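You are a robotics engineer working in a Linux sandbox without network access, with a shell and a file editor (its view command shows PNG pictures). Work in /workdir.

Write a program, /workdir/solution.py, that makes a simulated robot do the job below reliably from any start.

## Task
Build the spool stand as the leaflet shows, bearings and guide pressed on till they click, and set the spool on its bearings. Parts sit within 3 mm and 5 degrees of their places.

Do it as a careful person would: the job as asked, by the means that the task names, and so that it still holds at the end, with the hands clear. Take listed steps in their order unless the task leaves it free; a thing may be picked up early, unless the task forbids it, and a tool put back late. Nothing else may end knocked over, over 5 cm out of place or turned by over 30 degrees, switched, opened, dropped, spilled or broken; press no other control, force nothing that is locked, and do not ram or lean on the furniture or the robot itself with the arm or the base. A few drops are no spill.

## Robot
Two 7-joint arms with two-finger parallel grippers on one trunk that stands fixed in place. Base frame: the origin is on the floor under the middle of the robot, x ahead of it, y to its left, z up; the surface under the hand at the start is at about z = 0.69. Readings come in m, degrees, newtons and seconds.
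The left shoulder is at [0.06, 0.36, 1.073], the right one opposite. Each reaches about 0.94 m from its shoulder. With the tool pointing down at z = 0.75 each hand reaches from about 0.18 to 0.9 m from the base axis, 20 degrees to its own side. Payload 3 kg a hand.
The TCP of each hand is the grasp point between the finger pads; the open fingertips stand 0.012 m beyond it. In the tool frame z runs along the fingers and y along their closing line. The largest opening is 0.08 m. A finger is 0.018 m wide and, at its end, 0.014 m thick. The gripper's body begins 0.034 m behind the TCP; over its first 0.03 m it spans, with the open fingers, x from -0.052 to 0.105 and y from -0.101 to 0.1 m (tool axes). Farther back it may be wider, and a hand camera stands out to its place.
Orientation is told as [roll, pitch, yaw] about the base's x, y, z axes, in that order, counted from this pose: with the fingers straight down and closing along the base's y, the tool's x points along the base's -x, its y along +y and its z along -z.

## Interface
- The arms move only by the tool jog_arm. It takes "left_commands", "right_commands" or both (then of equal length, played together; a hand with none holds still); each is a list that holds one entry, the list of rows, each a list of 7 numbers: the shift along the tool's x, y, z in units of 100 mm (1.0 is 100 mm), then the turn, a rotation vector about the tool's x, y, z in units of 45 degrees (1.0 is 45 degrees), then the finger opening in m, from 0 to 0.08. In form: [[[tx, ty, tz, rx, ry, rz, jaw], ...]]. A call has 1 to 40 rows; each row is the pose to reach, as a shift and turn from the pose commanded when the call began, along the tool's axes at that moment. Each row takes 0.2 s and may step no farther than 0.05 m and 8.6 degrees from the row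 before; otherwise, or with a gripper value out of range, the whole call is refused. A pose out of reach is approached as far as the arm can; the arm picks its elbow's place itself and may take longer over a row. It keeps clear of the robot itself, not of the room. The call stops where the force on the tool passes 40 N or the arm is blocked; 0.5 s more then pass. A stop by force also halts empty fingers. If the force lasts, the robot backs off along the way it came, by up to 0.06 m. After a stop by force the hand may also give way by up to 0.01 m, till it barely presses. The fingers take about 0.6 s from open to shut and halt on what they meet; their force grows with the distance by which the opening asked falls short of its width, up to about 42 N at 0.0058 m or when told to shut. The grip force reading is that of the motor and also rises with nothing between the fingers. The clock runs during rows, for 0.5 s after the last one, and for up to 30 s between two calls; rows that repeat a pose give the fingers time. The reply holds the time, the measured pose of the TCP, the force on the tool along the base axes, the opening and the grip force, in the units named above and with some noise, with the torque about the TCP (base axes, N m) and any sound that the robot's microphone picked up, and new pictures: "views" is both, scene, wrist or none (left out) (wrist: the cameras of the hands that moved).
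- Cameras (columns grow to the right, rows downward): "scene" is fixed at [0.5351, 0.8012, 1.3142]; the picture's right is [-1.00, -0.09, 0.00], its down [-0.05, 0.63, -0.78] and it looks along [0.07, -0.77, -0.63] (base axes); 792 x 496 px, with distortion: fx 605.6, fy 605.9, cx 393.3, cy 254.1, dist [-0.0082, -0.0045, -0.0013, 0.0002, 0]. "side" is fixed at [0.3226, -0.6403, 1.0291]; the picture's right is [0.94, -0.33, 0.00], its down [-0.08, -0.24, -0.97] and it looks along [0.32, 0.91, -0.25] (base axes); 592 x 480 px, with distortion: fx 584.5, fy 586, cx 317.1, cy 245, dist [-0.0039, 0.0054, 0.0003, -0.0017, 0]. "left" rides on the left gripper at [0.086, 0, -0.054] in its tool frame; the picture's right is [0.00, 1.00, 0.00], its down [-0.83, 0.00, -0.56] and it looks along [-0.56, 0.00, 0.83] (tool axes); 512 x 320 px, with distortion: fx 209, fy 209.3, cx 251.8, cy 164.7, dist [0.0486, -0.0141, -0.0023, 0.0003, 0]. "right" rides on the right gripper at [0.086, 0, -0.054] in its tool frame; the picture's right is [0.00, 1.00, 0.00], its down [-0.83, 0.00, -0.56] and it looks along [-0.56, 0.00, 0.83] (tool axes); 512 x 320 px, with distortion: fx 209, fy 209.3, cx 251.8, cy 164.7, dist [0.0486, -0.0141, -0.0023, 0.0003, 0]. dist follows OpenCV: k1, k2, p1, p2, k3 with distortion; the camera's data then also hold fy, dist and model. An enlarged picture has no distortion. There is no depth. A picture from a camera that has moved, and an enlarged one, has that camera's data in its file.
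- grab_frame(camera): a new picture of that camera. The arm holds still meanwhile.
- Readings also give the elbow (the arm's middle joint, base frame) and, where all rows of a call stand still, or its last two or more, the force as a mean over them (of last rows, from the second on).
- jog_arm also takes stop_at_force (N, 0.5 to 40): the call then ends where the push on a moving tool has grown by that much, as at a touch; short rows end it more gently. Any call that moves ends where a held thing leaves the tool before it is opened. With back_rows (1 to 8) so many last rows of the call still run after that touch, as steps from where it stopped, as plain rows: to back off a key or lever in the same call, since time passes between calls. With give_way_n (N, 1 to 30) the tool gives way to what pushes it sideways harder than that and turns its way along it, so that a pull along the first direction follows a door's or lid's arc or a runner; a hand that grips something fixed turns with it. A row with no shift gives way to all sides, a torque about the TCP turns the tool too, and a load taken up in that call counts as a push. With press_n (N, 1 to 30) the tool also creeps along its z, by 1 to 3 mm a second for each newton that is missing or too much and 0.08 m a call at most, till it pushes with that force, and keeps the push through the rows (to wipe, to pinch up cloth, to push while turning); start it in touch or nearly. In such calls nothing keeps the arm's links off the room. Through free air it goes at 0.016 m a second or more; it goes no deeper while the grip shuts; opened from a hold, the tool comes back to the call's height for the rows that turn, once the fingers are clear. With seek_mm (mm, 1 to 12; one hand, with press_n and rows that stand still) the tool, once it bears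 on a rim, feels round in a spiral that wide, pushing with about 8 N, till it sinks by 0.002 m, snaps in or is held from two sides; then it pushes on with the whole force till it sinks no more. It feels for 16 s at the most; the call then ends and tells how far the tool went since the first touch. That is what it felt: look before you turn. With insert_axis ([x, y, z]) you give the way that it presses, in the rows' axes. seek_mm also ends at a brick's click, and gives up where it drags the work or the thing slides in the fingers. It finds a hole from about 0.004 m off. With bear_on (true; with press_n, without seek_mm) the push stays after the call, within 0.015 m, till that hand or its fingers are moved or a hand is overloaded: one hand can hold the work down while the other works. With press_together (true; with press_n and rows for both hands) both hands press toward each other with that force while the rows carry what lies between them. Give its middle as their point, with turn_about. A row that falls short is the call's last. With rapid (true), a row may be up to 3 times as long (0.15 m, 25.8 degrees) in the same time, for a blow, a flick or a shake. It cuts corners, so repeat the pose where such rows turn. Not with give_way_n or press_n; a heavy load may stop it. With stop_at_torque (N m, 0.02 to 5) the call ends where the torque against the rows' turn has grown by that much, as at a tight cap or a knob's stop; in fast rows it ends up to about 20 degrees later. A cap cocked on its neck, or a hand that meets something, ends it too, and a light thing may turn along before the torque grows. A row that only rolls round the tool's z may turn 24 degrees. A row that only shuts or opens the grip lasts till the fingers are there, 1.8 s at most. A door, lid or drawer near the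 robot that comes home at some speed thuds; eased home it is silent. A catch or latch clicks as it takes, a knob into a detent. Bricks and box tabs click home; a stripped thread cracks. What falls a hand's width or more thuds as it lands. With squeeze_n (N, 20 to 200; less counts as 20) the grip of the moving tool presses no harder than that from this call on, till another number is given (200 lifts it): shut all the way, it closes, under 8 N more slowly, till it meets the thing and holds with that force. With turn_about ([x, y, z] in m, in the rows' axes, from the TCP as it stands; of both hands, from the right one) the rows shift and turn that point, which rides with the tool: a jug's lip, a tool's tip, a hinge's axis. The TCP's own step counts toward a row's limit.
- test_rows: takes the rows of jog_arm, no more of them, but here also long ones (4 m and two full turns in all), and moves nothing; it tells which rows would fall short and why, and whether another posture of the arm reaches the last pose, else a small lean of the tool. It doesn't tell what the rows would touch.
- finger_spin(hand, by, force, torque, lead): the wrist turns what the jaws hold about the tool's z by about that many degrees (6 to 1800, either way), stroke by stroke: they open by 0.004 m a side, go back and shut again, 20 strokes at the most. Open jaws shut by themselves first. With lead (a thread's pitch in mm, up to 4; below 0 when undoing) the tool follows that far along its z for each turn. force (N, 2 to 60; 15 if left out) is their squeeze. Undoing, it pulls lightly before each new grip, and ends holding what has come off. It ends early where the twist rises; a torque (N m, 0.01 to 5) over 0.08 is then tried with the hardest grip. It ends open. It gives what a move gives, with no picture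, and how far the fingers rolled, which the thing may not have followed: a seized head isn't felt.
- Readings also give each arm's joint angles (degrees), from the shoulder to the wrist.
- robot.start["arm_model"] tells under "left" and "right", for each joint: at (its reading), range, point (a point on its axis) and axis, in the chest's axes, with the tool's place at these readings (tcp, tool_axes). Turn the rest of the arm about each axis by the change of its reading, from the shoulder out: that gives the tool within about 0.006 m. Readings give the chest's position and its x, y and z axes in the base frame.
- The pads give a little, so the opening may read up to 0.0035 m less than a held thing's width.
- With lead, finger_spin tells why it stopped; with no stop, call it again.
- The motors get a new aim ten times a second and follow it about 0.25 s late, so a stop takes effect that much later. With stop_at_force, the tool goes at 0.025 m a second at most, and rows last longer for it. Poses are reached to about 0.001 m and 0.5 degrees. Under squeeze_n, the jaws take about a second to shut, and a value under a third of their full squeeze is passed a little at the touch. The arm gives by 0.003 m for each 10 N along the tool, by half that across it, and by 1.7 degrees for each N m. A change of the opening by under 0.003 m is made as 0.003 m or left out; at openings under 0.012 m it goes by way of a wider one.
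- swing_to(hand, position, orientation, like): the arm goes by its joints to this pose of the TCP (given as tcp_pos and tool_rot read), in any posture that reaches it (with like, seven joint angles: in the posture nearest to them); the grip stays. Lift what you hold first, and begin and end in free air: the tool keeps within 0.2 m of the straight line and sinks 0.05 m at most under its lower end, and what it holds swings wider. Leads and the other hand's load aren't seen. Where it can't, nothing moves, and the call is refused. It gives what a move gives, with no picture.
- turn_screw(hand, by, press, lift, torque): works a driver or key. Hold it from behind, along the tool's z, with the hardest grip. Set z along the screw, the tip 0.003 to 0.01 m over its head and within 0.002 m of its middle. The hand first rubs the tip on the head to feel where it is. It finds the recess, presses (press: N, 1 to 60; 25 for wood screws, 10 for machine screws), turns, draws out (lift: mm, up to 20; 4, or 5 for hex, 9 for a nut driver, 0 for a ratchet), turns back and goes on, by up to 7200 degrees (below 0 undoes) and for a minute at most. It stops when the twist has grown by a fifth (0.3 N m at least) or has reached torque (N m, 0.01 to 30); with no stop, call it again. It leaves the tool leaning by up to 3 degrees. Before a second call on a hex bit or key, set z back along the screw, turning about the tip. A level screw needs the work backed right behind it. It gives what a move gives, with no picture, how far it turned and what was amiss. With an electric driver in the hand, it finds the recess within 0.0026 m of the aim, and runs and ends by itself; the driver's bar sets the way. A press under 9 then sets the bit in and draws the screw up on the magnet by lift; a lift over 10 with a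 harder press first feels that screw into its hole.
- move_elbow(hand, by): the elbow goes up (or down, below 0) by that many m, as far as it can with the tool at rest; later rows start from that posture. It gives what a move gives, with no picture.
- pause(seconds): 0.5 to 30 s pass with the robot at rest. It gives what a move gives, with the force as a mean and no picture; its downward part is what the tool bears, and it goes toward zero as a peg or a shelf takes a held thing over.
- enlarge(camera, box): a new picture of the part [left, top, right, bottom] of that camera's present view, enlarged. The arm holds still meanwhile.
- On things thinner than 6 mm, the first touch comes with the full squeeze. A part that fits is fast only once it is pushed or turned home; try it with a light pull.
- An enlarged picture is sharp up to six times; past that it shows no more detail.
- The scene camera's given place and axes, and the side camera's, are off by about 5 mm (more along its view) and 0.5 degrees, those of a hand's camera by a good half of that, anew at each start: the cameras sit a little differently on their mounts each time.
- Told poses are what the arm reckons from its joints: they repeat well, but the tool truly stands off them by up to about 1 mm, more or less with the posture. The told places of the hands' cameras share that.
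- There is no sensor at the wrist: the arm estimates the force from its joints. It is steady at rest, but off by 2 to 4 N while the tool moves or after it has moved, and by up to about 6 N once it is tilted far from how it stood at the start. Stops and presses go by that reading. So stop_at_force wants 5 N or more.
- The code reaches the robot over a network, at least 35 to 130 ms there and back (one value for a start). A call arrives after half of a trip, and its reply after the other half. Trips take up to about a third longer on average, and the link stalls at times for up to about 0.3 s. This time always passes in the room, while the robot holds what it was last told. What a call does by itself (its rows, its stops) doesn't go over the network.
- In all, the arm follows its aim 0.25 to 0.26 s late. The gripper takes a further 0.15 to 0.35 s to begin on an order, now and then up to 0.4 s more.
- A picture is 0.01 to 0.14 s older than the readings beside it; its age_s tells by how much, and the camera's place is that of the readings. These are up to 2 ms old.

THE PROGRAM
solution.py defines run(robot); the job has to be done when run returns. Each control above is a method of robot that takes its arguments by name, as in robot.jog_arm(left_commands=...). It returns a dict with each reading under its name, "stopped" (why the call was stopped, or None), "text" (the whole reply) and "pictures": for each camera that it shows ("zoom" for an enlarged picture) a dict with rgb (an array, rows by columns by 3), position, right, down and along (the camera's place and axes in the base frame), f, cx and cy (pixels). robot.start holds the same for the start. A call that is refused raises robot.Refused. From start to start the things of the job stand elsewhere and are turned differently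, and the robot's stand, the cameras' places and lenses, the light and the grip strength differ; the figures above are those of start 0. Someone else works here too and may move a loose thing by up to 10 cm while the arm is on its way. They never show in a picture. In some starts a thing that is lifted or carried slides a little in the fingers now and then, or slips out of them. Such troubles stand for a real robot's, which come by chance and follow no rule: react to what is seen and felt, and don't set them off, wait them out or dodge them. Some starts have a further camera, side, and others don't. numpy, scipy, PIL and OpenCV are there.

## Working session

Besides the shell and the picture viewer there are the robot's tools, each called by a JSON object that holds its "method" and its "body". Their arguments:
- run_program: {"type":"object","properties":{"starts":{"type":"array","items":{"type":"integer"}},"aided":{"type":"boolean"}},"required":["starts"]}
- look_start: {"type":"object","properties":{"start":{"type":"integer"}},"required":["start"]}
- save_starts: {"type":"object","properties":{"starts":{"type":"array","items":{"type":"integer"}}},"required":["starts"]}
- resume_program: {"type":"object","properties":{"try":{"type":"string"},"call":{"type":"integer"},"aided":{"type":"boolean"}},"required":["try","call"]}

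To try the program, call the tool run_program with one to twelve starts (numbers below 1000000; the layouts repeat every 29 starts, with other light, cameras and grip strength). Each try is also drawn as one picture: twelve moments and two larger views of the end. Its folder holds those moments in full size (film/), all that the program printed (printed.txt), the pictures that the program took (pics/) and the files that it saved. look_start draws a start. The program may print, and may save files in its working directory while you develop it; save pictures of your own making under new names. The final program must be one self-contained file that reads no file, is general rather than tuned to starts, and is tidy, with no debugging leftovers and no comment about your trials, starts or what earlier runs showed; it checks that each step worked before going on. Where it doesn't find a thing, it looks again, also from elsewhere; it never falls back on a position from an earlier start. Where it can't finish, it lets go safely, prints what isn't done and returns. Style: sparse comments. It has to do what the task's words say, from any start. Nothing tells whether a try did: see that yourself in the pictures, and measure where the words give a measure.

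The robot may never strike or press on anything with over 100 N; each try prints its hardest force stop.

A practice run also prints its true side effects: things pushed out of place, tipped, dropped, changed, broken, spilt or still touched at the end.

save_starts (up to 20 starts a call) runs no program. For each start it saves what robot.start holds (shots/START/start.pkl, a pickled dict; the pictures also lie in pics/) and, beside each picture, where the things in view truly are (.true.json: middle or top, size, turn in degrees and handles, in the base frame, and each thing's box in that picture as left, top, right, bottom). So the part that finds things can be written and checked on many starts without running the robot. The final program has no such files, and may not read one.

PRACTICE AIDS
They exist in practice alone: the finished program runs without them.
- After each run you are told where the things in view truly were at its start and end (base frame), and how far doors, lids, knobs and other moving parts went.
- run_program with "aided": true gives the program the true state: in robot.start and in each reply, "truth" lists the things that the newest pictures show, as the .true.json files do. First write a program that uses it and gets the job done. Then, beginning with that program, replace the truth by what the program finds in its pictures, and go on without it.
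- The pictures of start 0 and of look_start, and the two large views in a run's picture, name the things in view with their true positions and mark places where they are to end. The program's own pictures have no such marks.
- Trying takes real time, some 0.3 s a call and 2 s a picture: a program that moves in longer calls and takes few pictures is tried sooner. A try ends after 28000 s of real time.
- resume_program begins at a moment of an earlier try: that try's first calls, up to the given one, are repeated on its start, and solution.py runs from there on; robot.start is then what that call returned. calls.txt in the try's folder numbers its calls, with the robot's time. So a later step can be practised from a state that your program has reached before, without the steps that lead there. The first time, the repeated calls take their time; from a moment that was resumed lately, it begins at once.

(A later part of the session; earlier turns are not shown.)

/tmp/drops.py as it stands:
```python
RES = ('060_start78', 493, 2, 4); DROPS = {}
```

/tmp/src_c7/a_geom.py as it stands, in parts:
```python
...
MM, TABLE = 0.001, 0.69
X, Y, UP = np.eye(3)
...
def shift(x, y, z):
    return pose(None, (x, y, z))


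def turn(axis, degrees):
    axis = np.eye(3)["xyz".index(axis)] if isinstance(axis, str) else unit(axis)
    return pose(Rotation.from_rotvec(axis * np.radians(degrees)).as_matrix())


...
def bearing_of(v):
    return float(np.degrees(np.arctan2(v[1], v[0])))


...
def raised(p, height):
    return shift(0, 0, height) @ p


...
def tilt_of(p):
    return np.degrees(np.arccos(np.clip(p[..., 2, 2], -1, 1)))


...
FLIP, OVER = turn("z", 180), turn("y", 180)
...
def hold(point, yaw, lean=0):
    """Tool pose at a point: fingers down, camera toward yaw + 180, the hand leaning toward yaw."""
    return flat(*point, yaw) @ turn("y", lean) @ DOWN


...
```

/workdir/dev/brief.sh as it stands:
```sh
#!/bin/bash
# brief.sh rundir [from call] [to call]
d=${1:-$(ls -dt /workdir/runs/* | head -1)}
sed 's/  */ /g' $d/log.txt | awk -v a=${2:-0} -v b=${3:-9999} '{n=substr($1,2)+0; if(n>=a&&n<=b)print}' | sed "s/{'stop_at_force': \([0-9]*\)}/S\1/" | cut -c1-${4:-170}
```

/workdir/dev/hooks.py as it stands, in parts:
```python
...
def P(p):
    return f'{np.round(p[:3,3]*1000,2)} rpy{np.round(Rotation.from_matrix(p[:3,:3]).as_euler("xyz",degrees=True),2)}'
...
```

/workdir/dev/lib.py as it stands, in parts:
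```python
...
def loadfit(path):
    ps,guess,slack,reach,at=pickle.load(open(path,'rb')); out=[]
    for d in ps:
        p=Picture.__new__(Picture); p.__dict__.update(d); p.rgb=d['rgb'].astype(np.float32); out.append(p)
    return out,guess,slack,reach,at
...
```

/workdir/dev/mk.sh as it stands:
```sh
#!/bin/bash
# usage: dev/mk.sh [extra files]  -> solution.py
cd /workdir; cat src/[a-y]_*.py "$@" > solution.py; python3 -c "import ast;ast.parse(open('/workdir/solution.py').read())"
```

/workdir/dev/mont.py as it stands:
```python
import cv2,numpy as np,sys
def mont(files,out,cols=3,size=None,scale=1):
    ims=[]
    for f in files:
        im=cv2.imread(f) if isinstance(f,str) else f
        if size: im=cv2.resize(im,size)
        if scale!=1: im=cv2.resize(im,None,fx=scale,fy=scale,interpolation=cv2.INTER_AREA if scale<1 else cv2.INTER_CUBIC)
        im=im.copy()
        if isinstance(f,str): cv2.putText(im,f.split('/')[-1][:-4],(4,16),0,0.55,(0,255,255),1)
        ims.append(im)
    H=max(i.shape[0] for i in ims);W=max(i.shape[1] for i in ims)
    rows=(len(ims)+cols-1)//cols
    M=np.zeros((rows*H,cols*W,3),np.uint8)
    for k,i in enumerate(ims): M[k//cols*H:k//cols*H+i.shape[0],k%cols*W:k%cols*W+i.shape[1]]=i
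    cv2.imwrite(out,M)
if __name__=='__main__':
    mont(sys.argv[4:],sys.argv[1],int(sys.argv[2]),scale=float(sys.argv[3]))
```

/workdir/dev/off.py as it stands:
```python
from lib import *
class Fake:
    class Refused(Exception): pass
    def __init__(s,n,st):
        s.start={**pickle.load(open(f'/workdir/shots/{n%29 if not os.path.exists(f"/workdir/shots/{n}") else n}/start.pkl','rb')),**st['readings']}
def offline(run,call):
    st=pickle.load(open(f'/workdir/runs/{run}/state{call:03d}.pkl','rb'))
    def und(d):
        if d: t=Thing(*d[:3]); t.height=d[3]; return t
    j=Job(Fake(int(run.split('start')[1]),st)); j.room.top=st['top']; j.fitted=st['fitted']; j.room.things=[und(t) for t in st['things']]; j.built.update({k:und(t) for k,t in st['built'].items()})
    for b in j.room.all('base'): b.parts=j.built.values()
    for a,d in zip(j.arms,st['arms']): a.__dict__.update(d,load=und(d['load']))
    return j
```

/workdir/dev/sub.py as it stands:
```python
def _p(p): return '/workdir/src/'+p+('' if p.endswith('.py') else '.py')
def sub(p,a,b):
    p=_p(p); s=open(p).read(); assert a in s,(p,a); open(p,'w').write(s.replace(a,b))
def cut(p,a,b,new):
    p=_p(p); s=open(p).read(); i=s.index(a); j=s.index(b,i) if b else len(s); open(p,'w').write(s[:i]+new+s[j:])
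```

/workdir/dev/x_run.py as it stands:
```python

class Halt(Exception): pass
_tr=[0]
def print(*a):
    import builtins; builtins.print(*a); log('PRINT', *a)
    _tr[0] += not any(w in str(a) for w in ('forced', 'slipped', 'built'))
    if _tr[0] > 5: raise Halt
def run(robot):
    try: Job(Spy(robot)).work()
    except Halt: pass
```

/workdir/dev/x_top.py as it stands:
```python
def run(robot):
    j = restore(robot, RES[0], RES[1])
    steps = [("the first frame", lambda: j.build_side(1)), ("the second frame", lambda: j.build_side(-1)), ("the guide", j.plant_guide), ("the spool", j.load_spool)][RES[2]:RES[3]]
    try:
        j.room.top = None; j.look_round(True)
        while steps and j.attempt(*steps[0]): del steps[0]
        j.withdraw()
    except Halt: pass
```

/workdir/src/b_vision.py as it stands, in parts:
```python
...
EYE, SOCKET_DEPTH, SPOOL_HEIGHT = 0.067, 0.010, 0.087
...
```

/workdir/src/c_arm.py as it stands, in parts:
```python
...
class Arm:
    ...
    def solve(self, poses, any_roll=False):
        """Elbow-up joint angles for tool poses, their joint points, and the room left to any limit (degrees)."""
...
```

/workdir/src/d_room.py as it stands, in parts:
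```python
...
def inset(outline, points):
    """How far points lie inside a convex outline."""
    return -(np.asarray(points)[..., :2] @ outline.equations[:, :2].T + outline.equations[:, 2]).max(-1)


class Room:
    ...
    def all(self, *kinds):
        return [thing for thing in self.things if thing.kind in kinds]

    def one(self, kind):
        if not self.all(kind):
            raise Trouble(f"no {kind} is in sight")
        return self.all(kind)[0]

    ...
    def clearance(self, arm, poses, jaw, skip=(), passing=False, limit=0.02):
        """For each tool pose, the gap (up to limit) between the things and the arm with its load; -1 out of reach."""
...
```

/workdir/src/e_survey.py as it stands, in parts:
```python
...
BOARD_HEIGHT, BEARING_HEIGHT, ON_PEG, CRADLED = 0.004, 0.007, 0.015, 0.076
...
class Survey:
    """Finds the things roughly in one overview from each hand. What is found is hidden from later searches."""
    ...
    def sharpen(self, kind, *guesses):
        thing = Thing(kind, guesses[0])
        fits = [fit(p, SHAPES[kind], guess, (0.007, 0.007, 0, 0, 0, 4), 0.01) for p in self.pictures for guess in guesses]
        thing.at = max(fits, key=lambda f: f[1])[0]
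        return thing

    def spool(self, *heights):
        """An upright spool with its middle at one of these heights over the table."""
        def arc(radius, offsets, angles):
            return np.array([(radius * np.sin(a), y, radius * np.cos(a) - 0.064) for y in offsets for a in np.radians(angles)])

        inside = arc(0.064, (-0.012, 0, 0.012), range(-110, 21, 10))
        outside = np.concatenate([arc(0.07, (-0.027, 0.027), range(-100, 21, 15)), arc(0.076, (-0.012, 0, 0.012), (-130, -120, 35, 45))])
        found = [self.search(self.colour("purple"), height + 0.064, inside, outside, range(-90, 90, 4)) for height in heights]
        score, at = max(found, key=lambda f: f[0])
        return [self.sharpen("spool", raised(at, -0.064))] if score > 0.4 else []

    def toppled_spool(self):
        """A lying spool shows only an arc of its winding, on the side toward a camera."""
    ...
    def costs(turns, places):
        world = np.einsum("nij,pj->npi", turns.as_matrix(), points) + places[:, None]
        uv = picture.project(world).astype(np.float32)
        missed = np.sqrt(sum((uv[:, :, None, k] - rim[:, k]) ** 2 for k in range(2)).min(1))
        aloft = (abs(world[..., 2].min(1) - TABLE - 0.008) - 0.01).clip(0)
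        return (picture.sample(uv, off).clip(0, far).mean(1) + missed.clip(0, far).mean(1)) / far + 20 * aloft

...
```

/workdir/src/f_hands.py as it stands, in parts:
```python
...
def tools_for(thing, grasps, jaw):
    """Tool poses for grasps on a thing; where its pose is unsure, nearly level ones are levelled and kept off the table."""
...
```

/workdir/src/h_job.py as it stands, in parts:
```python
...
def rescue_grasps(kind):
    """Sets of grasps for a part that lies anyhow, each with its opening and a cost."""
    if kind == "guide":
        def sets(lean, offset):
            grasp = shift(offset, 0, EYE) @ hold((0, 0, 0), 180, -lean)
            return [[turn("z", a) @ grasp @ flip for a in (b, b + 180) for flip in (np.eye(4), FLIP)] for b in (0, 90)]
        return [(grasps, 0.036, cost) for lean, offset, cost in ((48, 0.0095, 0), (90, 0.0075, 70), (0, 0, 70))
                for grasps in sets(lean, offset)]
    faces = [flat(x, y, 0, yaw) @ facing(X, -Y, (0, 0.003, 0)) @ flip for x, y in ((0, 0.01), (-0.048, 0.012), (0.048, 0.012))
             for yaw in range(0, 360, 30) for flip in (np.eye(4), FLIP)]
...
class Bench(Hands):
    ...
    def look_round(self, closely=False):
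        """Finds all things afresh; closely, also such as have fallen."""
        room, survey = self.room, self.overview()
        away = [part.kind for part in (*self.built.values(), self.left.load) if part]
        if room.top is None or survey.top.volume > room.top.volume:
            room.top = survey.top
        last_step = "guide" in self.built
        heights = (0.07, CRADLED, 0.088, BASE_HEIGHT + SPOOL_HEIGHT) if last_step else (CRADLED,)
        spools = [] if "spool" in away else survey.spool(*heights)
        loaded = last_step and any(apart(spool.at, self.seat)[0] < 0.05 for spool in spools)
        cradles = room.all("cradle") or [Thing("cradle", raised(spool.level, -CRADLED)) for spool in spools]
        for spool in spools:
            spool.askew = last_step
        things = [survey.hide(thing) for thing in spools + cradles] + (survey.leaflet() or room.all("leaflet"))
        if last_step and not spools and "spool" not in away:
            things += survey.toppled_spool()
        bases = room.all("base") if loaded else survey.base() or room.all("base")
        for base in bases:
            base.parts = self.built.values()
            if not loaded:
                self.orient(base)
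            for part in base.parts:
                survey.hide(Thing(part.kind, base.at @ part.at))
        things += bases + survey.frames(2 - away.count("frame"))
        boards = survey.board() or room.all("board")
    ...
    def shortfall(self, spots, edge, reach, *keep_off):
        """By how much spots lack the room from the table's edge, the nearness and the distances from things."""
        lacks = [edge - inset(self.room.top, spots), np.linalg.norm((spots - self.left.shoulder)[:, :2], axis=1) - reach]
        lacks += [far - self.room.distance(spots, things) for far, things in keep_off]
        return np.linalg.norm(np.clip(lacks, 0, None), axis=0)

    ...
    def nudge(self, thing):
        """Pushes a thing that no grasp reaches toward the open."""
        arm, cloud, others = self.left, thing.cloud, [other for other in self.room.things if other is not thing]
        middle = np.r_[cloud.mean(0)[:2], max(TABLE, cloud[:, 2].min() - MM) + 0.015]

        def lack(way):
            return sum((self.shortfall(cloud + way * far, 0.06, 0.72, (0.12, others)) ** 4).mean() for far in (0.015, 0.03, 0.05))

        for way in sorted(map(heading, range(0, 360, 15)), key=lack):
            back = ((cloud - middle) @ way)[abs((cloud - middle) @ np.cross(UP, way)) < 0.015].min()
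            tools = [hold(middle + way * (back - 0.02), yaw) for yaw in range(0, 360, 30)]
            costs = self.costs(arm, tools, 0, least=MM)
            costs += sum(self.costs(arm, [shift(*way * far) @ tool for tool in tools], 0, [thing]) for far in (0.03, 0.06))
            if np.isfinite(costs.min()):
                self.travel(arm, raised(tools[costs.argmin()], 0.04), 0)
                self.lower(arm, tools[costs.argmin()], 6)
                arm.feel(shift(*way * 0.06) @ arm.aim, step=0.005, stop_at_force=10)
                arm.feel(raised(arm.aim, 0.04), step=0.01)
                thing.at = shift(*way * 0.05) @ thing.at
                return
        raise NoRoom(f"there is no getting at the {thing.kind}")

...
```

View /workdir/runs/061_start78/any009.jpg

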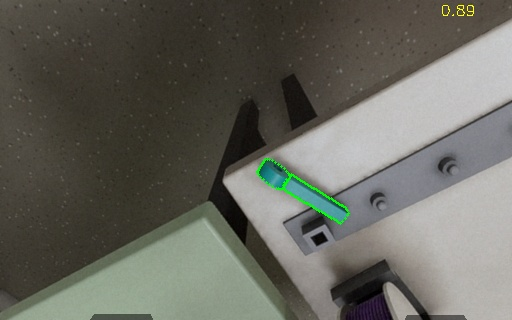

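```bash
cd /workdir/dev; python3 - <<'E'
from off import *
j=offline('061_start78',521); g=j.room.one('guide'); print([(t.kind,np.round(t.place*1000)) for t in j.room.things])
for arm in j.arms:
  for grasps,jaw,c in rescue_grasps('guide'):
    tools=tools_for(g,grasps,jaw)
    print(arm.name,c,np.round(j.costs(arm,tools,jaw,[g])), np.round(1000*j.room.clearance(arm,tools,jaw,[g])), np.round(180-tilt_of(np.array(tools))), np.round(arm.solve(tools)[2]))
E
```

```text
[('spool', array([ 647., -133.,  766.])), ('cradle', array([ 646., -134.,  690.])), ('leaflet', array([856.,  44., 690.])), ('base', array([626., 190., 706.])), ('guide', array([ 524., -129.,  695.])), ('bearing', array([517.,  58., 709.])), ('bearing', array([520.,   5., 709.])), ('bearing', array([524., -48., 709.])), ('bearing', array([ 528., -101.,  709.])), ('bearing', array([ 531., -154.,  709.])), ('board', array([524., -48., 694.])), ('next table', array([ 452., -200.,  690.]))]
left 0 [inf inf inf inf] [    0.     0. -1000. -1000.] [88. 88. 83. 83.] [ 26.  26. -90. -90.]
left 0 [inf inf inf inf] [-1000. -1000.     0. -1000.] [131. 131.  35.  35.] [-90. -90.  46. -10.]
left 70 [inf inf inf inf] [    0.     0. -1000. -1000.] [93. 93. 87. 87.] [  1.   1. -90. -90.]
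left 70 [inf inf inf inf] [-1000. -1000.     0.     0.] [173. 173.   7.   7.] [-90. -90.  47.  47.]
left 70 [inf inf inf inf] [0. 0. 0. 0.] [83. 83. 83. 83.] [26. 26. 26. 26.]
left 70 [inf inf inf inf] [-1000.   -34.   -34. -1000.] [83. 83. 83. 83.] [-3. 26. 26. -3.]
right 0 [inf inf inf inf] [0. 0. 0. 0.] [88. 88. 83. 83.] [44. 33. 29. 42.]
right 0 [inf inf inf inf] [-1000. -1000. -1000. -1000.] [131. 131.  35.  35.] [-96. -96. -18. -18.]
right 70 [inf inf inf inf] [0. 0. 0. 0.] [93. 93. 87. 87.] [34. 34. 10. 39.]
right 70 [inf inf inf inf] [-1000. -1000.     0.     0.] [173. 173.   7.   7.] [-90. -90.  29.  38.]
right 70 [inf inf inf inf] [-1000. -1000. -1000. -1000.] [83. 83. 83. 83.] [-75. -75. -75. -75.]
right 70 [inf inf inf inf] [-1000. -1000. -1000. -1000.] [83. 83. 83. 83.] [-75. -75. -75. -75.]
```

```bash
cd /workdir/dev; cat > e1.py <<'E'
from sub import *
sub('h_job','''            tools = [hold(middle + way * (back - 0.02), yaw) for yaw in range(0, 360, 30)]
''','''            tools = [hold(middle + way * (back - 0.02), yaw, lean) for yaw in range(0, 360, 30) for lean in (0, 15, -15)]
''')
E
python3 e1.py; python3 - <<'E'
from off import *
j=offline('061_start78',521); thing=j.room.one('guide'); self=j
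arm, cloud, others = self.left, thing.cloud, [other for other in self.room.things if other is not thing]
middle = np.r_[cloud.mean(0)[:2], max(TABLE, cloud[:, 2].min() - MM) + 0.015]
def lack(way):
    return sum((self.shortfall(cloud + way * far, 0.06, 0.72, (0.12, others)) ** 4).mean() for far in (0.015, 0.03, 0.05))
for way in sorted(map(heading, range(0, 360, 15)), key=lack)[:12]:
    back = ((cloud - middle) @ way)[abs((cloud - middle) @ np.cross(UP, way)) < 0.015].min()
    opts=[(yaw,lean) for yaw in range(0, 360, 30) for lean in (0, 15, -15)]
    tools = [hold(middle + way * (back - 0.02), *o) for o in opts]
    c0 = self.costs(arm, tools, 0, least=MM)
    c1 = sum(self.costs(arm, [shift(*way * far) @ tool for tool in tools], 0, [thing]) for far in (0.03, 0.06))
    print(round(bearing_of(way)), f'{lack(way)*1e4:.2f}', np.round(tools[0][:3,3]*1000), np.isfinite(c0).sum(), np.isfinite(c1).sum(), (c0+c1).min(), opts[(c0+c1).argmin()])
E
```

```text
135 2.69 [ 505. -170.  705.] 0 2 inf (0, 0)
120 2.79 [ 497. -172.  705.] 0 1 inf (0, 0)
150 2.79 [ 515. -167.  705.] 0 0 inf (0, 0)
105 3.04 [ 491. -176.  705.] 0 1 inf (0, 0)
165 3.10 [ 526. -160.  705.] 0 0 inf (0, 0)
90 3.37 [ 484. -181.  705.] 0 0 inf (0, 0)
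180 3.53 [ 546. -149.  705.] 0 0 inf (0, 0)
75 3.75 [ 474. -187.  705.] 0 0 inf (0, 0)
-165 4.00 [ 547. -132.  705.] 0 0 inf (0, 0)
60 4.13 [ 458. -193.  705.] 1 0 inf (0, 0)
45 4.38 [ 446. -187.  705.] 1 0 inf (0, 0)
-150 4.42 [ 541. -116.  705.] 0 0 inf (0, 0)
```

```bash
cd /workdir/dev; cat > e1.py <<'E'
from sub import *
sub('h_job','''        for way in sorted(map(heading, range(0, 360, 15)), key=lack):
            back''','''        for way in sorted(map(heading, range(0, 360, 15)), key=lack):
            if inset(self.room.top, cloud + way * 0.05).min() < min(0.025, inset(self.room.top, cloud).min()):
                continue
            back''')
sub('h_job','''        def sets(lean, offset):
            grasp = shift(offset, 0, EYE) @ hold((0, 0, 0), 180, -lean)
            return [[turn("z", a) @ grasp @ flip for a in (b, b + 180) for flip in (np.eye(4), FLIP)] for b in (0, 90)]
        return [(grasps, 0.036, cost) for lean, offset, cost in ((48, 0.0095, 0), (90, 0.0075, 70), (0, 0, 70))
                for grasps in sets(lean, offset)]
''','''        ways = [(yaw, *way) for way in ((48, 0.0095, 0), (90, 0.0075, 70), (0, 0, 70)) for yaw in (0, 90)] + [(90, 90, 0.016, 110)]
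        return [([turn("z", a) @ hold((offset, 0, EYE), 180, -lean) @ flip for a in (yaw, yaw + 180) for flip in (np.eye(4), FLIP)],
                 0.036, cost) for yaw, lean, offset, cost in ways]
''')
E
python3 e1.py; python3 - <<'E'
from off import *
for c in (505,521,537):
  j=offline('061_start78',c); g=j.room.one('guide'); arm=j.left
  for grasps,jaw,c in rescue_grasps('guide')[-1:]:
    tools=tools_for(g,grasps,jaw)
    print(arm.name,c,np.round(j.costs(arm,tools,jaw,[g])), np.round(1000*j.room.clearance(arm,tools,jaw,[g])), np.round(180-tilt_of(np.array(tools))), np.round(arm.solve(tools)[2]),P(tools[2]))
E
cd ..; dev/mk.sh dev/hooks.py /tmp/drops.py dev/x_drop.py dev/x_run.py dev/x_top.py
```

```text
left 110 [inf inf inf 24.] [-1000. -1000.     1.     6.] [177. 177.   3.   3.] [-90. -90.  47.  44.] [ 465.58 -158.32  715.13] rpy[180.     2.6   27.56]
left 110 [inf inf inf 23.] [-1000. -1000.     0.     8.] [173. 173.   7.   7.] [-90. -90.  48.  48.] [ 465.81 -156.27  719.06] rpy[180.     7.37  26.18]
left 110 [inf inf inf 23.] [-1000. -1000.     0.     8.] [174. 174.   6.   6.] [-90. -90.  48.  48.] [ 465.66 -157.12  718.07] rpy[180.     6.05  26.69]
```

{"method": "resume_program", "body": {"try": "060_start78", "call": 493, "aided": true}}

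```text
start 78: the program ran to its end; ended at 1375 s after 96 calls; force stops 0; side effects: none; picture: runs/062_start78/film.png
truly, at the start (base frame, m): stand base middle [0.698, 0.027, 0.698], turned 23.0 degrees; side frame middle [0.608, 0.337, 0.699], turned -94.0 degrees; side frame middle [0.649, 0.198, 0.699], turned -43.0 degrees; sample spool middle [0.646, -0.133, 0.766], turned 11.0 degrees; ball bearing middle [0.518, 0.059, 0.705], turned -87.0 degrees; ball bearing middle [0.521, 0.006, 0.705], turned -87.0 degrees; ball bearing middle [0.524, -0.047, 0.705], turned -87.0 degrees; ball bearing middle [0.527, -0.1, 0.705], turned -87.0 degrees; filament guide middle [0.529, -0.153, 0.733], turned -87.0 degrees; spool cradle middle [0.646, -0.133, 0.698], turned 11.0 degrees; peg board middle [0.524, -0.047, 0.699], turned -87.0 degrees; roller middle [0.765, -0.539, 0.749], turned -90.0 degrees
truly, at the end (base frame, m): stand base middle [0.631, 0.192, 0.698], turned 28.0 degrees; side frame middle [0.609, 0.207, 0.721], turned 28.0 degrees; side frame middle [0.631, 0.166, 0.721], turned -152.0 degrees; sample spool middle [0.62, 0.187, 0.793], turned 28.0 degrees; ball bearing middle [0.574, 0.184, 0.724], turned 28.0 degrees; ball bearing middle [0.648, 0.223, 0.724], turned 28.0 degrees; ball bearing middle [0.666, 0.189, 0.724], turned -150.0 degrees; ball bearing middle [0.592, 0.15, 0.724], turned -151.0 degrees; filament guide middle [0.693, 0.224, 0.735], turned -152.0 degrees; roller middle [0.765, -0.539, 0.749], turned -90.0 degrees
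the guide: the guide is not where it was
```

```bash
cd /workdir; grep -n -E "ROOM|purple|PRINT" runs/060_start72/log.txt | cut -c1-190 | head -30; echo; dev/brief.sh runs/060_start75 205 245 170 | grep -v -E "jog|mov " | head -40; grep ROOM runs/060_start75/log.txt | cut -c1-200; ls runs/060_start75/state*
```

```text
10:[14] fit1 purple share 0.73 [ 773.54 -226.28  766.  ] rpy[  0.     0.   -15.39] moved [-0.31  5.91  0.  ] [0.   0.   2.61]
11:[14] fit2 purple share 0.95 [ 774.7  -229.03  766.  ] rpy[  0.     0.   -15.67] moved [1.65 3.66 0.  ] [0.   0.   2.33]
24:[17] ROOM spool[ 775 -229  766]-16 base[741 -64 706]-143 frame[551 132 694]-79 frame[790 150 694]-127 guide[ 576 -212  694]-95
83:[53] fit17 purple share 0.00 [ 728. -216.  766.] rpy[  0.   0. -26.] moved [0. 0. 0.] [0. 0. 0.]
84:[53] fit18 purple share 0.48 [ 731.28 -212.64  766.  ] rpy[  0.     0.   -24.56] moved [1.47 4.46 0.  ] [0.   0.   1.44]
98:[57] ROOM spool[ 731 -213  766]-25 base[719 173 706]-131 frame[577 362 694]-120 frame[726 474 694]15 guide[ 575 -213  694]-95
491:[271] fit96 purple share 0.26 [ 758.81 -224.76  767.74] rpy[ -0.4   -0.   -22.82] moved [30.08  0.42  1.74] [-0.4  -0.01  1.74]
494:[271] PRINT the spool: the spool is not where it was
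506:[282] fit97 purple share 0.81 [ 773.77 -226.85  766.  ] rpy[  0.     0.   -15.27] moved [-3.41  4.46  0.  ] [ 0.    0.   -1.27]
507:[282] fit98 purple share 0.95 [ 774.67 -229.82  766.  ] rpy[  0.     0.   -16.71] moved [-1.82  1.8   0.  ] [ 0.    0.   -2.71]
514:[284] ROOM spool[ 775 -230  766]-17/tilt0 base[719 171 706]-134
521:[287] fit104 purple share 0.92 [ 775.78 -228.58  766.01] rpy[ -0.07   3.25 -16.58] moved [0.71 1.5  0.01] [-0.07  3.25  0.14]
530:[293] fit105 purple share 0.71 [661.5   79.83 900.34] rpy[ -0.19 -49.3   89.77] moved [-0.26 -0.14 -0.48] [-0.25  0.57  0.14]
532:[293] fit106 purple share 0.83 [662.75  74.74 903.01] rpy[ -0.12 -50.82  89.75] moved [ 0.14 -0.17  0.04] [-0.09  1.25 -0.16]
547:[304] fit107 purple share 1.00 [664.2  302.   811.48] rpy[ 177.08  -79.81 -130.84] moved [-0.33  0.48 -4.98] [ 0.04 -0.28 -0.35]
571:[315] fit118 purple share 0.92 [728.93 179.97 792.79] rpy[ 178.65  -79.47 -132.39] moved [-0.19  0.37 -0.51] [-0.35 -0.4  -0.13]
580:[322] PRINT The stand is built and carries the spool.

[206] off [ 2.2 -0.3 -0.8] 0.5
[209] >> see_load left
[210] fit66 orange share 0.77 [746.5 293.77 723.22] rpy[ 89.91 -0.3 -42.08] moved [-1.14 1.63 0.43] [-0.05 0.14 0.2 ]
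[211] fit67 blue share 0.99 [735.37 264.36 706.03] rpy[ 0.04 -0.26 -42.41] moved [-1.48 -1.54 0.03] [ 0.04 -0.26 0.02]
[211] >> insert 5 
[212] >> lower left 6 0.001
[213] << lower 2.91
[214] >> lower left 8 0.001
[215] << lower 1.13
[215] << insert 6.87
[219] fit68 blue share 0.98 [734.14 265.99 706.39] rpy[ -0.01 -0.2 -42.09] moved [-2.01 0.38 0.39] [-0.01 -0.2 0.32]
[219] >> press 0 15 base
[222] >> lower left 15 0.001
[223] << lower 13.4
[224] << press 0.4
[224] >> build_side -1
[224] >> place_base
[224] >> fetch_frame 
[224] >> fit_bearings frame
[224] >> check_pins frame
[227] fit69 orange share 0.95 [575.41 562.93 694.35] rpy[ 0.09 -0.17 -74.72] moved [-0.84 0.14 0.35] [ 0.09 -0.17 -0.07]
[227] fit70 fit_bearing share 0.00 [591.32 610.87 709.77] rpy[ 0.09 -0.17 -74.72] tilt 0
[227] fit71 fit_bearing share 0.00 [613.46 529.84 710.02] rpy[ 0.09 -0.17 -74.72] tilt 0
[227] << gaps [None, None]
[227] fit72 any_bearing share 0.00 [588.08 614.51 720.94] rpy[ 0. -10. 0.] tilt 10
[227] fit73 any_bearing share 0.00 [611.87 533.38 713.09] rpy[-10.42 19.89 -1.83] tilt 22
[227] >> fetch_bearing
[227] >> pick left bearing 0.04 
[227] !! pick the left hand has no room there
[227] >> pick left bearing 0.04 
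[227] !! pick the left hand has no room there
[227] !! fetch_bearing no loose bearing is to be had
[227] !! fit_bearings no loose bearing is to be had
[227] !! fetch_frame no loose bearing is to be had
[227] !! build_side no loose bearing is to be had
[227] PRINT the second frame: no loose bearing is to be had
[227] >> recover False
[232] >> look_round
[233] off [-1.1 1.4 0.9] 0.4
[238] fit74 purple share 0.91 [ 758.77 -187.63 766. ] rpy[ 0. 0. -29.22] moved [2.21 1.7 0. ] [0. 0. 0.78]
[17] ROOM spool[ 759 -188  766]-29 base[760 -30 706]-36 frame[715 209 694]-72 frame[546 196 694]-98 guide[ 596 -204  694]-101
[83] ROOM spool[ 755 -188  766]-31 base[761 -30 706]-36 frame[601 270 694]-93 frame[705 420 701]-90/tilt11 guide[ 596 -204  694]-98
[128] ROOM spool[ 692 -148  766]-31 base[737 264 706]-42 frame[705 429 694]-90 frame[576 562 694]-75 guide[ 595 -204  694]-98
[276] ROOM spool[ 759 -188  766]-29 base[736 267 706]-42 frame[576 563 694]-75 guide[ 596 -203  694]-100
[431] ROOM spool[621 176 766]-39/tilt0 base[738 264 706]-41
runs/060_start75/state010.pkl
runs/060_start75/state017.pkl
runs/060_start75/state028.pkl
runs/060_start75/state036.pkl
runs/060_start75/state041.pkl
runs/060_start75/state083.pkl
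runs/060_start75/state099.pkl
runs/060_start75/state110.pkl
runs/060_start75/state118.pkl
runs/060_start75/state128.pkl
runs/060_start75/state138.pkl
runs/060_start75/state158.pkl
runs/060_start75/state185.pkl
runs/060_start75/state198.pkl
runs/060_start75/state211.pkl
runs/060_start75/state224.pkl
runs/060_start75/state227.pkl
runs/060_start75/state232.pkl
runs/060_start75/state276.pkl
runs/060_start75/state292.pkl
runs/060_start75/state315.pkl
runs/060_start75/state344.pkl
runs/060_start75/state358.pkl
runs/060_start75/state369.pkl
runs/060_start75/state383.pkl
runs/060_start75/state391.pkl
runs/060_start75/state397.pkl
runs/060_start75/state404.pkl
runs/060_start75/state415.pkl
runs/060_start75/state423.pkl
runs/060_start75/state431.pkl
```

```bash
cd /workdir; grep -n "purple" runs/060_start75/log.txt | cut -c1-160 | sed -n 1,8p; python3 dev/mont.py /tmp/m.png 2 1.4 runs/060_start72/fit017_0.jpg runs/060_start72/fit018_0.jpg $(grep "^\[12[0-9]\].*purple" runs/060_start75/log.txt | sed -E 's/.*fit([0-9]+) .*/\1/' | xargs printf "runs/060_start75/fit%03d_0.jpg ")
```

```text
10:[14] fit1 purple share 0.85 [ 758.51 -187.89  766.  ] rpy[  0.     0.   -29.25] moved [2.12 1.35 0.  ] [0.   0.   0.75]
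11:[14] fit2 purple share 0.82 [ 757.13 -188.52  766.  ] rpy[  0.     0.   -30.36] moved [1.23 0.11 0.  ] [ 0.    0.   -0.36]
74:[46] fit16 purple share 0.83 [ 758.21 -188.71  766.  ] rpy[  0.     0.   -29.76] moved [ 7.78 -0.43  0.  ] [0.   0.   4.24]
75:[46] fit17 purple share 0.99 [ 755.49 -188.34  766.  ] rpy[  0.     0.   -30.95] moved [ 5.32 -1.65  0.  ] [0.   0.   3.05]
177:[124] fit36 purple share 0.00 [ 700. -152.  766.] rpy[  0.   0. -30.] moved [0. 0. 0.] [0. 0. 0.]
178:[124] fit37 purple share 0.43 [ 692.38 -147.86  766.  ] rpy[  0.     0.   -30.88] moved [-8.67 -0.23  0.  ] [ 0.    0.   -0.88]
390:[238] fit74 purple share 0.91 [ 758.77 -187.63  766.  ] rpy[  0.     0.   -29.22] moved [2.21 1.7  0.  ] [0.   0.   0.78]
391:[238] fit75 purple share 0.82 [ 756.76 -188.63  766.  ] rpy[  0.     0.   -30.55] moved [ 0.97 -0.16  0.  ] [ 0.    0.   -0.55]
```

View /tmp/m.png

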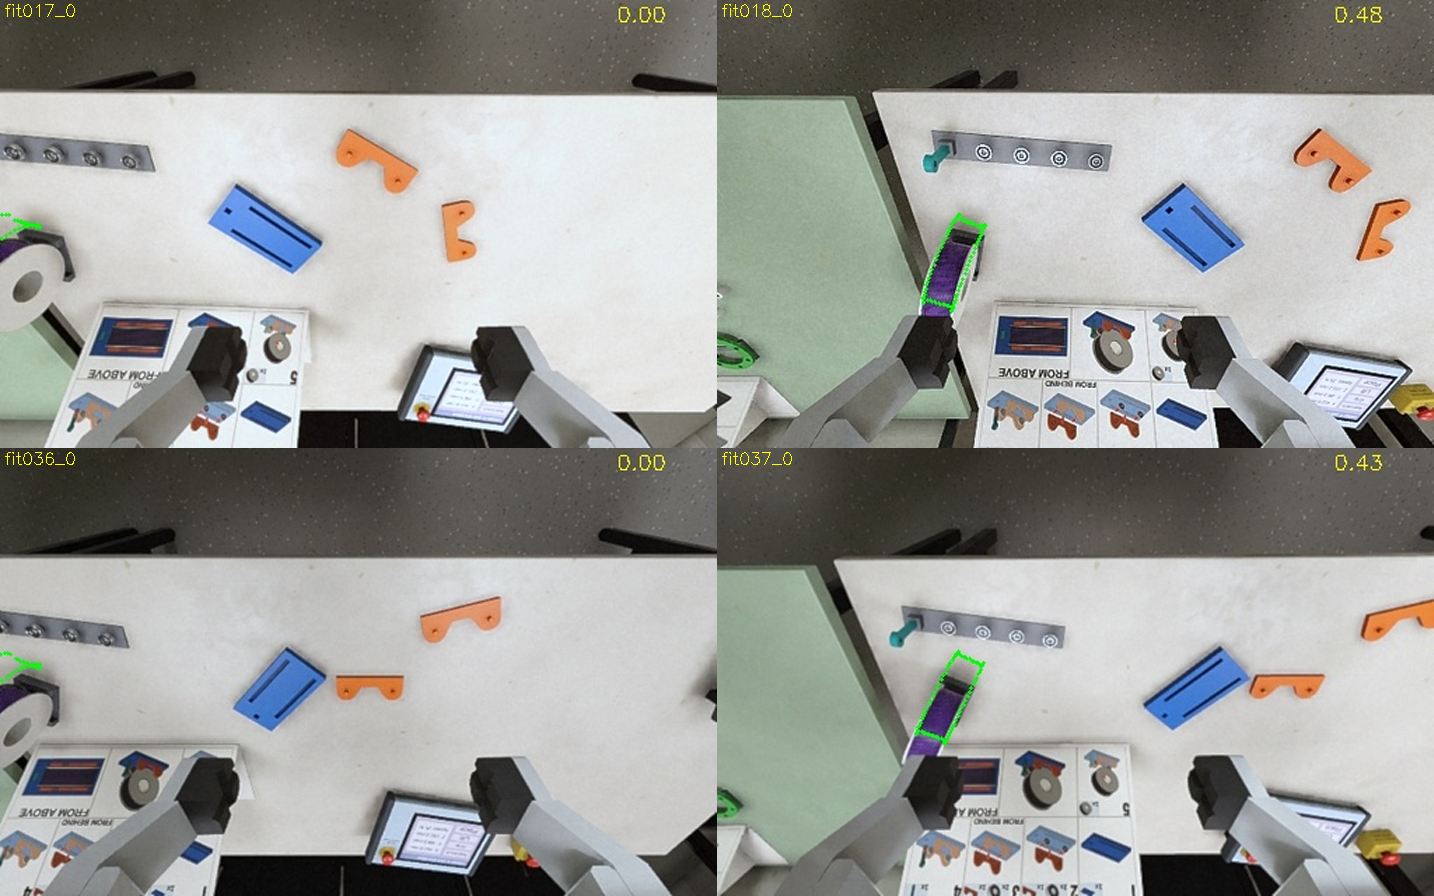

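```bash
cd /workdir/dev; cat > e1.py <<'E'
from sub import *
sub('e_survey','''    def spool(self, *heights):
        """An upright spool with its middle at one of these heights over the table."""''','''    def spool(self, heights, last_seen):
        """An upright spool with its middle at one of these heights; a finger may hide much of it."""''')
sub('e_survey','''self.sharpen("spool", raised(at, -0.064))]''','''self.sharpen("spool", raised(at, -0.064), *(spool.at for spool in last_seen))]''')
sub('h_job','''survey.spool(*heights)''','''survey.spool(heights, room.all("spool"))''')
sub('h_job','''        if last_step and not spools and "spool" not in away:
            things += survey.toppled_spool()
''','''        if not spools and "spool" not in away:
            things += survey.toppled_spool() if last_step else room.all("spool")
''')
E
python3 e1.py; python3 - <<'E'
from off import *
for run,a,b,st in (('060_start72',17,18,17),('060_start75',36,37,83)):
    pics=[loadfit(f'/workdir/runs/{run}/fit{k:03d}.pkl')[0][0] for k in (a,b)]
    j=offline(run,st); S=Survey(pics); print(P(S.spool((CRADLED,),j.room.all('spool'))[0].at),P(S.spool((CRADLED,),[])[0].at))
E
cat ../src/b_vision.py
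```

```text
[ 774.13 -228.43  766.  ] rpy[  0.     0.   -16.04] [ 731.12 -212.63  766.  ] rpy[  0.     0.   -24.61]
[ 756.89 -185.57  766.  ] rpy[  0.     0.   -27.42] [ 692.35 -147.88  766.  ] rpy[  0.     0.   -30.82]
# ---------------------------------------------------------------- pictures and edge fitting

def tint(rgb, name):
    """How strongly pixels show a part's colour: about 0 on the table, 1 on the part."""
    r, g, b = (rgb[..., k] + 6.0 for k in range(3))
    if name == "orange":
        glare = np.interp(r, (200, 245), (1, 1.9))
        return np.minimum(glare * np.minimum((r - g) / (r + g) / 0.26, (r - b) / (r + b) / 0.40), 1.1)
    if name == "blue":
        return np.minimum((b - r) / (b + r) / 0.30, (b - g) / (b + g) / 0.14)
    if name == "teal":
        return np.minimum(np.minimum((g - r) / (g + r), (b - r) / (b + r)) / 0.28, 1.3 + (g - b) / (g + b) / 0.15)
    if name == "purple":
        return np.minimum((r - g) / (r + g) / 0.16, (b - g) / (b + g) / 0.24)
    raise ValueError(name)


class Picture:
    """An undistorted, white-balanced picture from a hand's camera."""

    def __init__(self, raw, hand, mount, white=(1, 1, 1)):
        self.rgb = (raw["rgb"] / np.asarray(white)).astype(np.float32)
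        self.f, self.centre = raw["f"], np.array([raw["cx"], raw["cy"]])
        self.size = np.array(self.rgb.shape[1::-1])
        self.hand, self.mount, self.hidden = hand, mount, np.zeros(self.rgb.shape[:2], np.uint8)

    @property
    def camera(self):
        return self.hand @ self.mount

    def project(self, points):
        q = put(inv(self.camera), points)
        return q[..., :2] / np.maximum(q[..., 2:], 1e-3) * self.f + self.centre

    def ray(self, uv):
        d = (np.asarray(uv, float) - self.centre) / self.f
        return unit(np.concatenate([d, np.ones_like(d[..., :1])], -1)) @ self.camera[:3, :3].T

    def on_level(self, uv, z):
        eye, d = self.camera[:3, 3], self.ray(uv)
        return eye + d * (z - eye[2]) / d[..., 2:]

    def sample(self, uv, image=None):
        image, spots = self.rgb if image is None else image, np.reshape(uv, (-1, 2)).astype(np.float32)
        table = np.concatenate([spots, np.zeros((1024 - len(spots) % 1024, 2), np.float32)]).reshape(-1, 1024, 2)
        values = cv2.remap(image, table, None, cv2.INTER_LINEAR, borderMode=cv2.BORDER_REPLICATE)
        return values.reshape(-1, *image.shape[2:])[:len(spots)].reshape(*np.shape(uv)[:-1], *image.shape[2:])

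    def hide(self, points):
        cv2.fillConvexPoly(self.hidden, cv2.convexHull(self.project(points).clip(-9e3, 9e3).astype(np.int32)), 1)

    def hide_fingers(self, jaw):
        for side in (-1, 1):
            for zs, ys in (((-0.008, 0.013), (-0.001, 0.016)), ((-0.035, -0.006), (0.005, 0.03))):
                self.hide(put(self.hand, [(x, side * (jaw / 2 + y), z) for x in (-0.012, 0.012) for y in ys for z in zs]))

    def shows(self, uv, margin=0):
        return ((uv > margin) & (uv < self.size - 1 - margin)).all(-1) & (self.sample(uv, self.hidden) == 0)


class Shape:
    """Sample points on a part's edges, each with the normals of the two faces that meet there.

    An OUTLINE is a silhouette of the part's colour, a CREASE lies between two faces in view. On a face that
    looks at the camera, a STEP is where it gets darker, and a HOLE where it does so within the part's colour."""
    OUTLINE, CREASE, HOLE, STEP = range(4)

    def __init__(self, colour=None, palest=0.5):
        self.colour, self.palest, self.rows = colour, palest, []

    def line(self, a, b, face, other, kind, step):
        a, b = np.asarray(a, float), np.asarray(b, float)
        n = max(1, int(round(np.linalg.norm(b - a) / step)))
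        for t in (np.arange(n) + 0.5) / n:
            self.rows.append(np.r_[a + (b - a) * t, unit(b - a), face, other, kind])

    def loop(self, corners, z, face, kind, step, at=np.eye(4), outward=1, least=1):
        rot = at[:3, :3]
        for a, b in zip(corners, np.roll(corners, -1, 0)):
            d, close = unit(b - a) * outward, min(step, np.linalg.norm(b - a) / least)
            self.line(put(at, [*a, z]), put(at, [*b, z]), rot @ [0, 0, face], rot @ [d[1], -d[0], 0], kind, close)

    def prism(self, corners, z0, z1, step, at=np.eye(4)):
        self.loop(corners, z1, 1, self.OUTLINE, step, at)
        self.loop(corners, z0, -1, self.OUTLINE, step, at)
        sides = [at[:3, :3] @ [d[1], -d[0], 0] for d in unit(np.roll(corners, -1, 0) - corners)]
        for corner, face, other in zip(corners, sides, np.roll(sides, 1, 0)):
            self.line(put(at, [*corner, z0]), put(at, [*corner, z1]), face, other, self.OUTLINE, step / 2)

    def ring(self, radius, z, face, kind, n, at=np.eye(4), outward=1):
        for a in np.arange(n) * 360 / n:
            out, rot = heading(a), at[:3, :3]
            self.rows.append(np.r_[put(at, out * radius + UP * z), rot @ heading(a + 90), rot @ UP * face,
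                                   rot @ out * outward, kind])

    def points(self, at):
        return put(at, np.array(self.rows)[:, :3])

    def seen_from(self, eye):
        rows = np.array(self.rows)
        point, along, face, other, kind = rows[:, :3], rows[:, 3:6], rows[:, 6:9], rows[:, 9:12], rows[:, 12]
        view = unit(eye - point)
        a, b = (view * face).sum(1), (view * other).sum(1)
        show = np.where(kind == self.OUTLINE, a * b < 0, (a > 0.1) & ((b > 0.1) | (kind != self.CREASE)))
        out = np.where((kind == self.OUTLINE)[:, None], face + other, other)
        return point[show], along[show], out[show], kind[show]


def find_edges(picture, shape, at, reach):
    """Image edges within reach (m) of the shape's own: model points, pixels, normals, and how many were due."""
    point, along, out, kind = shape.seen_from(put(inv(at), picture.camera[:3, 3]))
    uv = picture.project(put(at, point))
    keep = picture.shows(uv, 5)
    point, along, out, kind, uv = (a[keep] for a in (point, along, out, kind, uv))
    if not len(point):
        return point, uv, uv, 0
    tangent = unit(picture.project(put(at, point + along * 1e-4)) - uv)
    normal = tangent[:, ::-1] * [-1, 1]
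    normal *= np.where(((picture.project(put(at, point + out * 1e-4)) - uv) * normal).sum(1) < 0, -1, 1)[:, None]
    span = np.maximum(reach * picture.f / np.linalg.norm(put(at, point) - picture.camera[:3, 3], axis=1), 1.5)
    s = np.arange(-np.ceil(span.max()) - 4, np.ceil(span.max()) + 4.1, 0.5)
    line = uv[:, None] + s[None, :, None] * normal[:, None]
    profile = sum(picture.sample(line + k * tangent[:, None]) for k in (-2, -1, 0, 1, 2)) / 5
    slope = gaussian_filter1d(profile, 1.8, axis=1, order=1) * 2
    smooth = gaussian_filter1d(profile, 1.5, axis=1)
    inner, outer = np.roll(smooth, 5, 1), np.roll(smooth, -5, 1)
    strength = np.linalg.norm(slope, axis=-1)
    good = strength > 0.03 * np.linalg.norm(smooth, axis=-1) + 1.0
    good &= (outer.sum(-1) < 0.85 * inner.sum(-1)) | (kind <= Shape.CREASE)[:, None]
    good &= (strength >= np.roll(strength, 1, 1)) & (strength >= np.roll(strength, -1, 1)) & (abs(s) <= span[:, None])
    if shape.colour:
        mine, theirs = tint(inner, shape.colour), tint(outer, shape.colour)
        outline = (mine > shape.palest) * (theirs < mine - 0.7 * shape.palest) * np.interp(theirs / shape.palest, (1.2, 2.8), (1, 0.05))
        good = good * np.select([kind[:, None] == Shape.OUTLINE, kind[:, None] == Shape.STEP], [outline, 1], (mine > 0.5) & (theirs > 0.1))
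    score = good * strength * np.exp(-0.5 * (s / span[:, None]) ** 2)
    i, rows = score.argmax(1).clip(1, len(s) - 2), np.arange(len(point))
    lo, mid, hi = strength[rows, i - 1], strength[rows, i], strength[rows, i + 1]
    offset = s[i] + 0.25 * (lo - hi) / np.minimum(lo - 2 * mid + hi, -1e-6)
    ok = score[rows, i] > 0
    return point[ok], (uv + offset[:, None] * normal)[ok], normal[ok], len(point)


def contrast(picture, shape, at, offsets, gap=0.7 * MM):
    """For each offset of the shape (in its own axes): how well its bright-to-dark steps meet the picture's."""
    rows = np.array(shape.rows)
    rows = rows[rows[:, 12] == Shape.STEP]
    light = np.log(picture.rgb.mean(-1) + 6)
    inner, outer = (picture.sample(picture.project(put(at, offsets[:, None] + rows[:, :3] + way * rows[:, 9:12])), light)
                    for way in (-gap, gap))
    return (inner - outer).clip(-0.7, 0.7).mean(1) / 0.7


def grid(*spans, step):
    return np.array(list(itertools.product(*(np.arange(-round(s / step), round(s / step) + 1) * step for s in spans))))


def misfit(picture, at, edges):
    point, pixel, normal, _ = edges
    return ((picture.project(put(at, point)) - pixel) * normal).sum(1)


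def refine(residuals, x, soft):
    """Robust Gauss-Newton steps on x, which is scaled so that its prior is 0 give or take 1."""
    for _ in range(4):
        r = residuals(x)
        jac = np.stack([(residuals(x + step) - r) / 0.01 for step in np.eye(len(x)) * 0.01], 1)
        weight = min(1, 60 / len(r)) / (soft ** 2 + r ** 2)
        x = x - np.linalg.solve(jac.T * weight @ jac + np.eye(len(x)), jac.T * weight @ r + x)
    return x


def fit(picture, shape, guess, slack, reach):
    """The part's pose from its edges, and the share of them that agree.

    slack: how far each of the guess's own six freedoms may be off (m, degrees; 0 holds it)."""
    slack, x = np.r_[slack[:3], np.radians(slack[3:])], np.zeros(6)
    scale = picture.f / np.linalg.norm(shape.points(guess).mean(0) - picture.camera[:3, 3])
    for step in (reach, reach, reach / 2, reach / 4, 0.5 * MM, 0.4 * MM):
        edges = find_edges(picture, shape, guess @ twist(x * slack), step)
        if len(edges[0]) < 8:
            return guess, 0.0
        x = refine(lambda y: misfit(picture, guess @ twist(y * slack), edges), x, max(0.5, 0.25 * step * scale))
    at = guess @ twist(x * slack)
    return at, float((abs(misfit(picture, at, edges)) < max(1, 0.2 * MM * scale)).sum() / edges[3])


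def covered(picture, shape, at):
    """How many pixels of the part's colour lie within its hull."""
    probe = copy.copy(picture)
    probe.hidden = 0 * picture.hidden
    probe.hide(shape.points(at))
    return (tint(picture.rgb[probe.hidden > 0], shape.colour) > 0.5).sum()


def fit_near(picture, shape, guess, slack, reach, others):
    """Like fit; where few edges agree, it tries the other guesses too."""
    at, share = fit(picture, shape, guess, slack, reach)
    fits = [fit(picture, shape, other, slack, reach) for other in others if share < 0.72]
    least = 0.98 * covered(picture, shape, at)
    fits = [(far, more) for far, more in fits if more > max(share + 0.12, 0.55) and covered(picture, shape, far) > least]
    return max([(at, share), *fits], key=lambda f: f[1])


def fit_level(picture, shape, guess, reach):
    """Like fit, for a part that rests level. The base's crease and outline are easily taken for each other."""
    slack = (reach / 2, reach / 2, MM * (shape is not GUIDE), 0.4, 0.4, 4)
    at, share = fit(picture, shape, guess, slack, reach)
    level = flat(*at[:2, 3], guess[2, 3], bearing_of(at[:3, 0]))
    others = [level @ shift(*by) for by in grid(0.0035, 0.0035, 0, step=0.0035) if shape is BASE and share < 0.95]
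    return max([(at, share)] + [fit(picture, shape, other, slack, 0.002) for other in others], key=lambda f: f[1])


def box(x0, x1, y0, y1):
    return np.array([(x0, y0), (x1, y0), (x1, y1), (x0, y1)])


# ---------------------------------------------------------------- the parts
# Base: origin in the middle of its top, x toward the guide's socket.
# Frame: origin in the middle of its foot, half-way through the plate; y to the lobes, z along the pins.
# Bearing: origin in the middle of its upper face. Guide: origin at its foot, x through the eye.
# Spool: origin in its middle, y along its axis; z along it once it has toppled.

BASE_HEIGHT, BASE_OUTLINE = 0.016, box(-0.084, 0.084, -0.043, 0.043)
SLOT_X, SLOT_Y, SLOT_DEPTH, SOCKET_X = -0.012, 0.0285, 0.010, 0.070
PLATE, PIN_X, PIN_Y, PIN_TOP, BEARING_TOP = 0.008, 0.042, 0.028, 0.0135, 0.0125
EYE, SOCKET_DEPTH, SPOOL_HEIGHT = 0.067, 0.010, 0.087
LOBE = [(0.042 + 0.018 * np.cos(a), 0.032 + 0.018 * np.sin(a)) for a in np.radians(np.arange(0, 151, 15))]
FRAME_OUTLINE = np.array([(-0.06, 0), (0.06, 0), *LOBE, (0.014, 0.02), (-0.014, 0.02), *[(-x, y) for x, y in LOBE[::-1]]])
BASE_HOLES = [box(SLOT_X - 0.0603, SLOT_X + 0.0603, y - 0.0042, y + 0.0042) for y in (SLOT_Y, -SLOT_Y)]
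BASE_HOLES.append(box(SOCKET_X - 0.0052, SOCKET_X + 0.0052, -0.0052, 0.0052))


def base_shape():
    shape = Shape("blue", 0.18)
    shape.prism(BASE_OUTLINE, -0.014, 0, 0.004)
    shape.loop(BASE_OUTLINE, 0, 1, Shape.CREASE, 0.004)
    for hole in BASE_HOLES:
        shape.loop(hole, 0, 1, Shape.HOLE, 0.004, outward=-1, least=6)
    return shape


def frame_shape():
    shape = Shape("orange")
    shape.prism(FRAME_OUTLINE, -PLATE / 2, PLATE / 2, 0.003)
    return shape


def bearing_shape():
    shape = Shape()
    shape.ring(0.00586, -0.0003, 1, Shape.STEP, 24)
    shape.ring(0.00931, -0.0003, 1, Shape.STEP, 36, outward=-1)
    return shape


def circle(radius, n):
    return np.array([heading(a)[:2] * radius for a in np.arange(n) * 360 / n])


def guide_shape():
    shape = Shape("teal")
    shape.prism(box(-0.005, 0.005, -0.005, 0.005), 0, 0.055, 0.003)
    shape.prism(circle(0.011, 24), -0.005, 0.005, 0.003, facing(Y, X, (0, 0, EYE)))
    return shape


def spool_shape():
    shape = Shape("purple", 0.2)
    for a in range(0, 360, 5):
        out, before, after, along = put(turn("x", 90), [heading(a + b) for b in (0, -2.5, 2.5, 90)])
        shape.line(out * 0.064 - Y * 0.018, out * 0.064 + Y * 0.018, before, after, Shape.OUTLINE, 0.003)
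        for side in (-1, 1):
            shape.rows.append(np.r_[out * 0.07 + Y * side * 0.02, along, out, -Y * side, Shape.STEP])
    return shape


def flange_shape():
    shape = Shape()
    shape.ring(0.07, 0.023, 1, Shape.OUTLINE, 72)
    shape.ring(0.07, 0.02, -1, Shape.OUTLINE, 72)
    shape.ring(0.0255, 0.023, 1, Shape.STEP, 36, outward=-1)
    return shape


BASE, FRAME, BEARING, GUIDE, FLANGE = base_shape(), frame_shape(), bearing_shape(), guide_shape(), flange_shape()
SHAPES = {"base": BASE, "frame": FRAME, "bearing": BEARING, "guide": GUIDE, "spool": spool_shape(), "toppled spool": FLANGE}
```

```bash
cd /workdir; dev/mk.sh dev/hooks.py dev/x_run.py; df -h . | tail -1
```

```text
/dev/vda        252G   13G   70G  15% /
```

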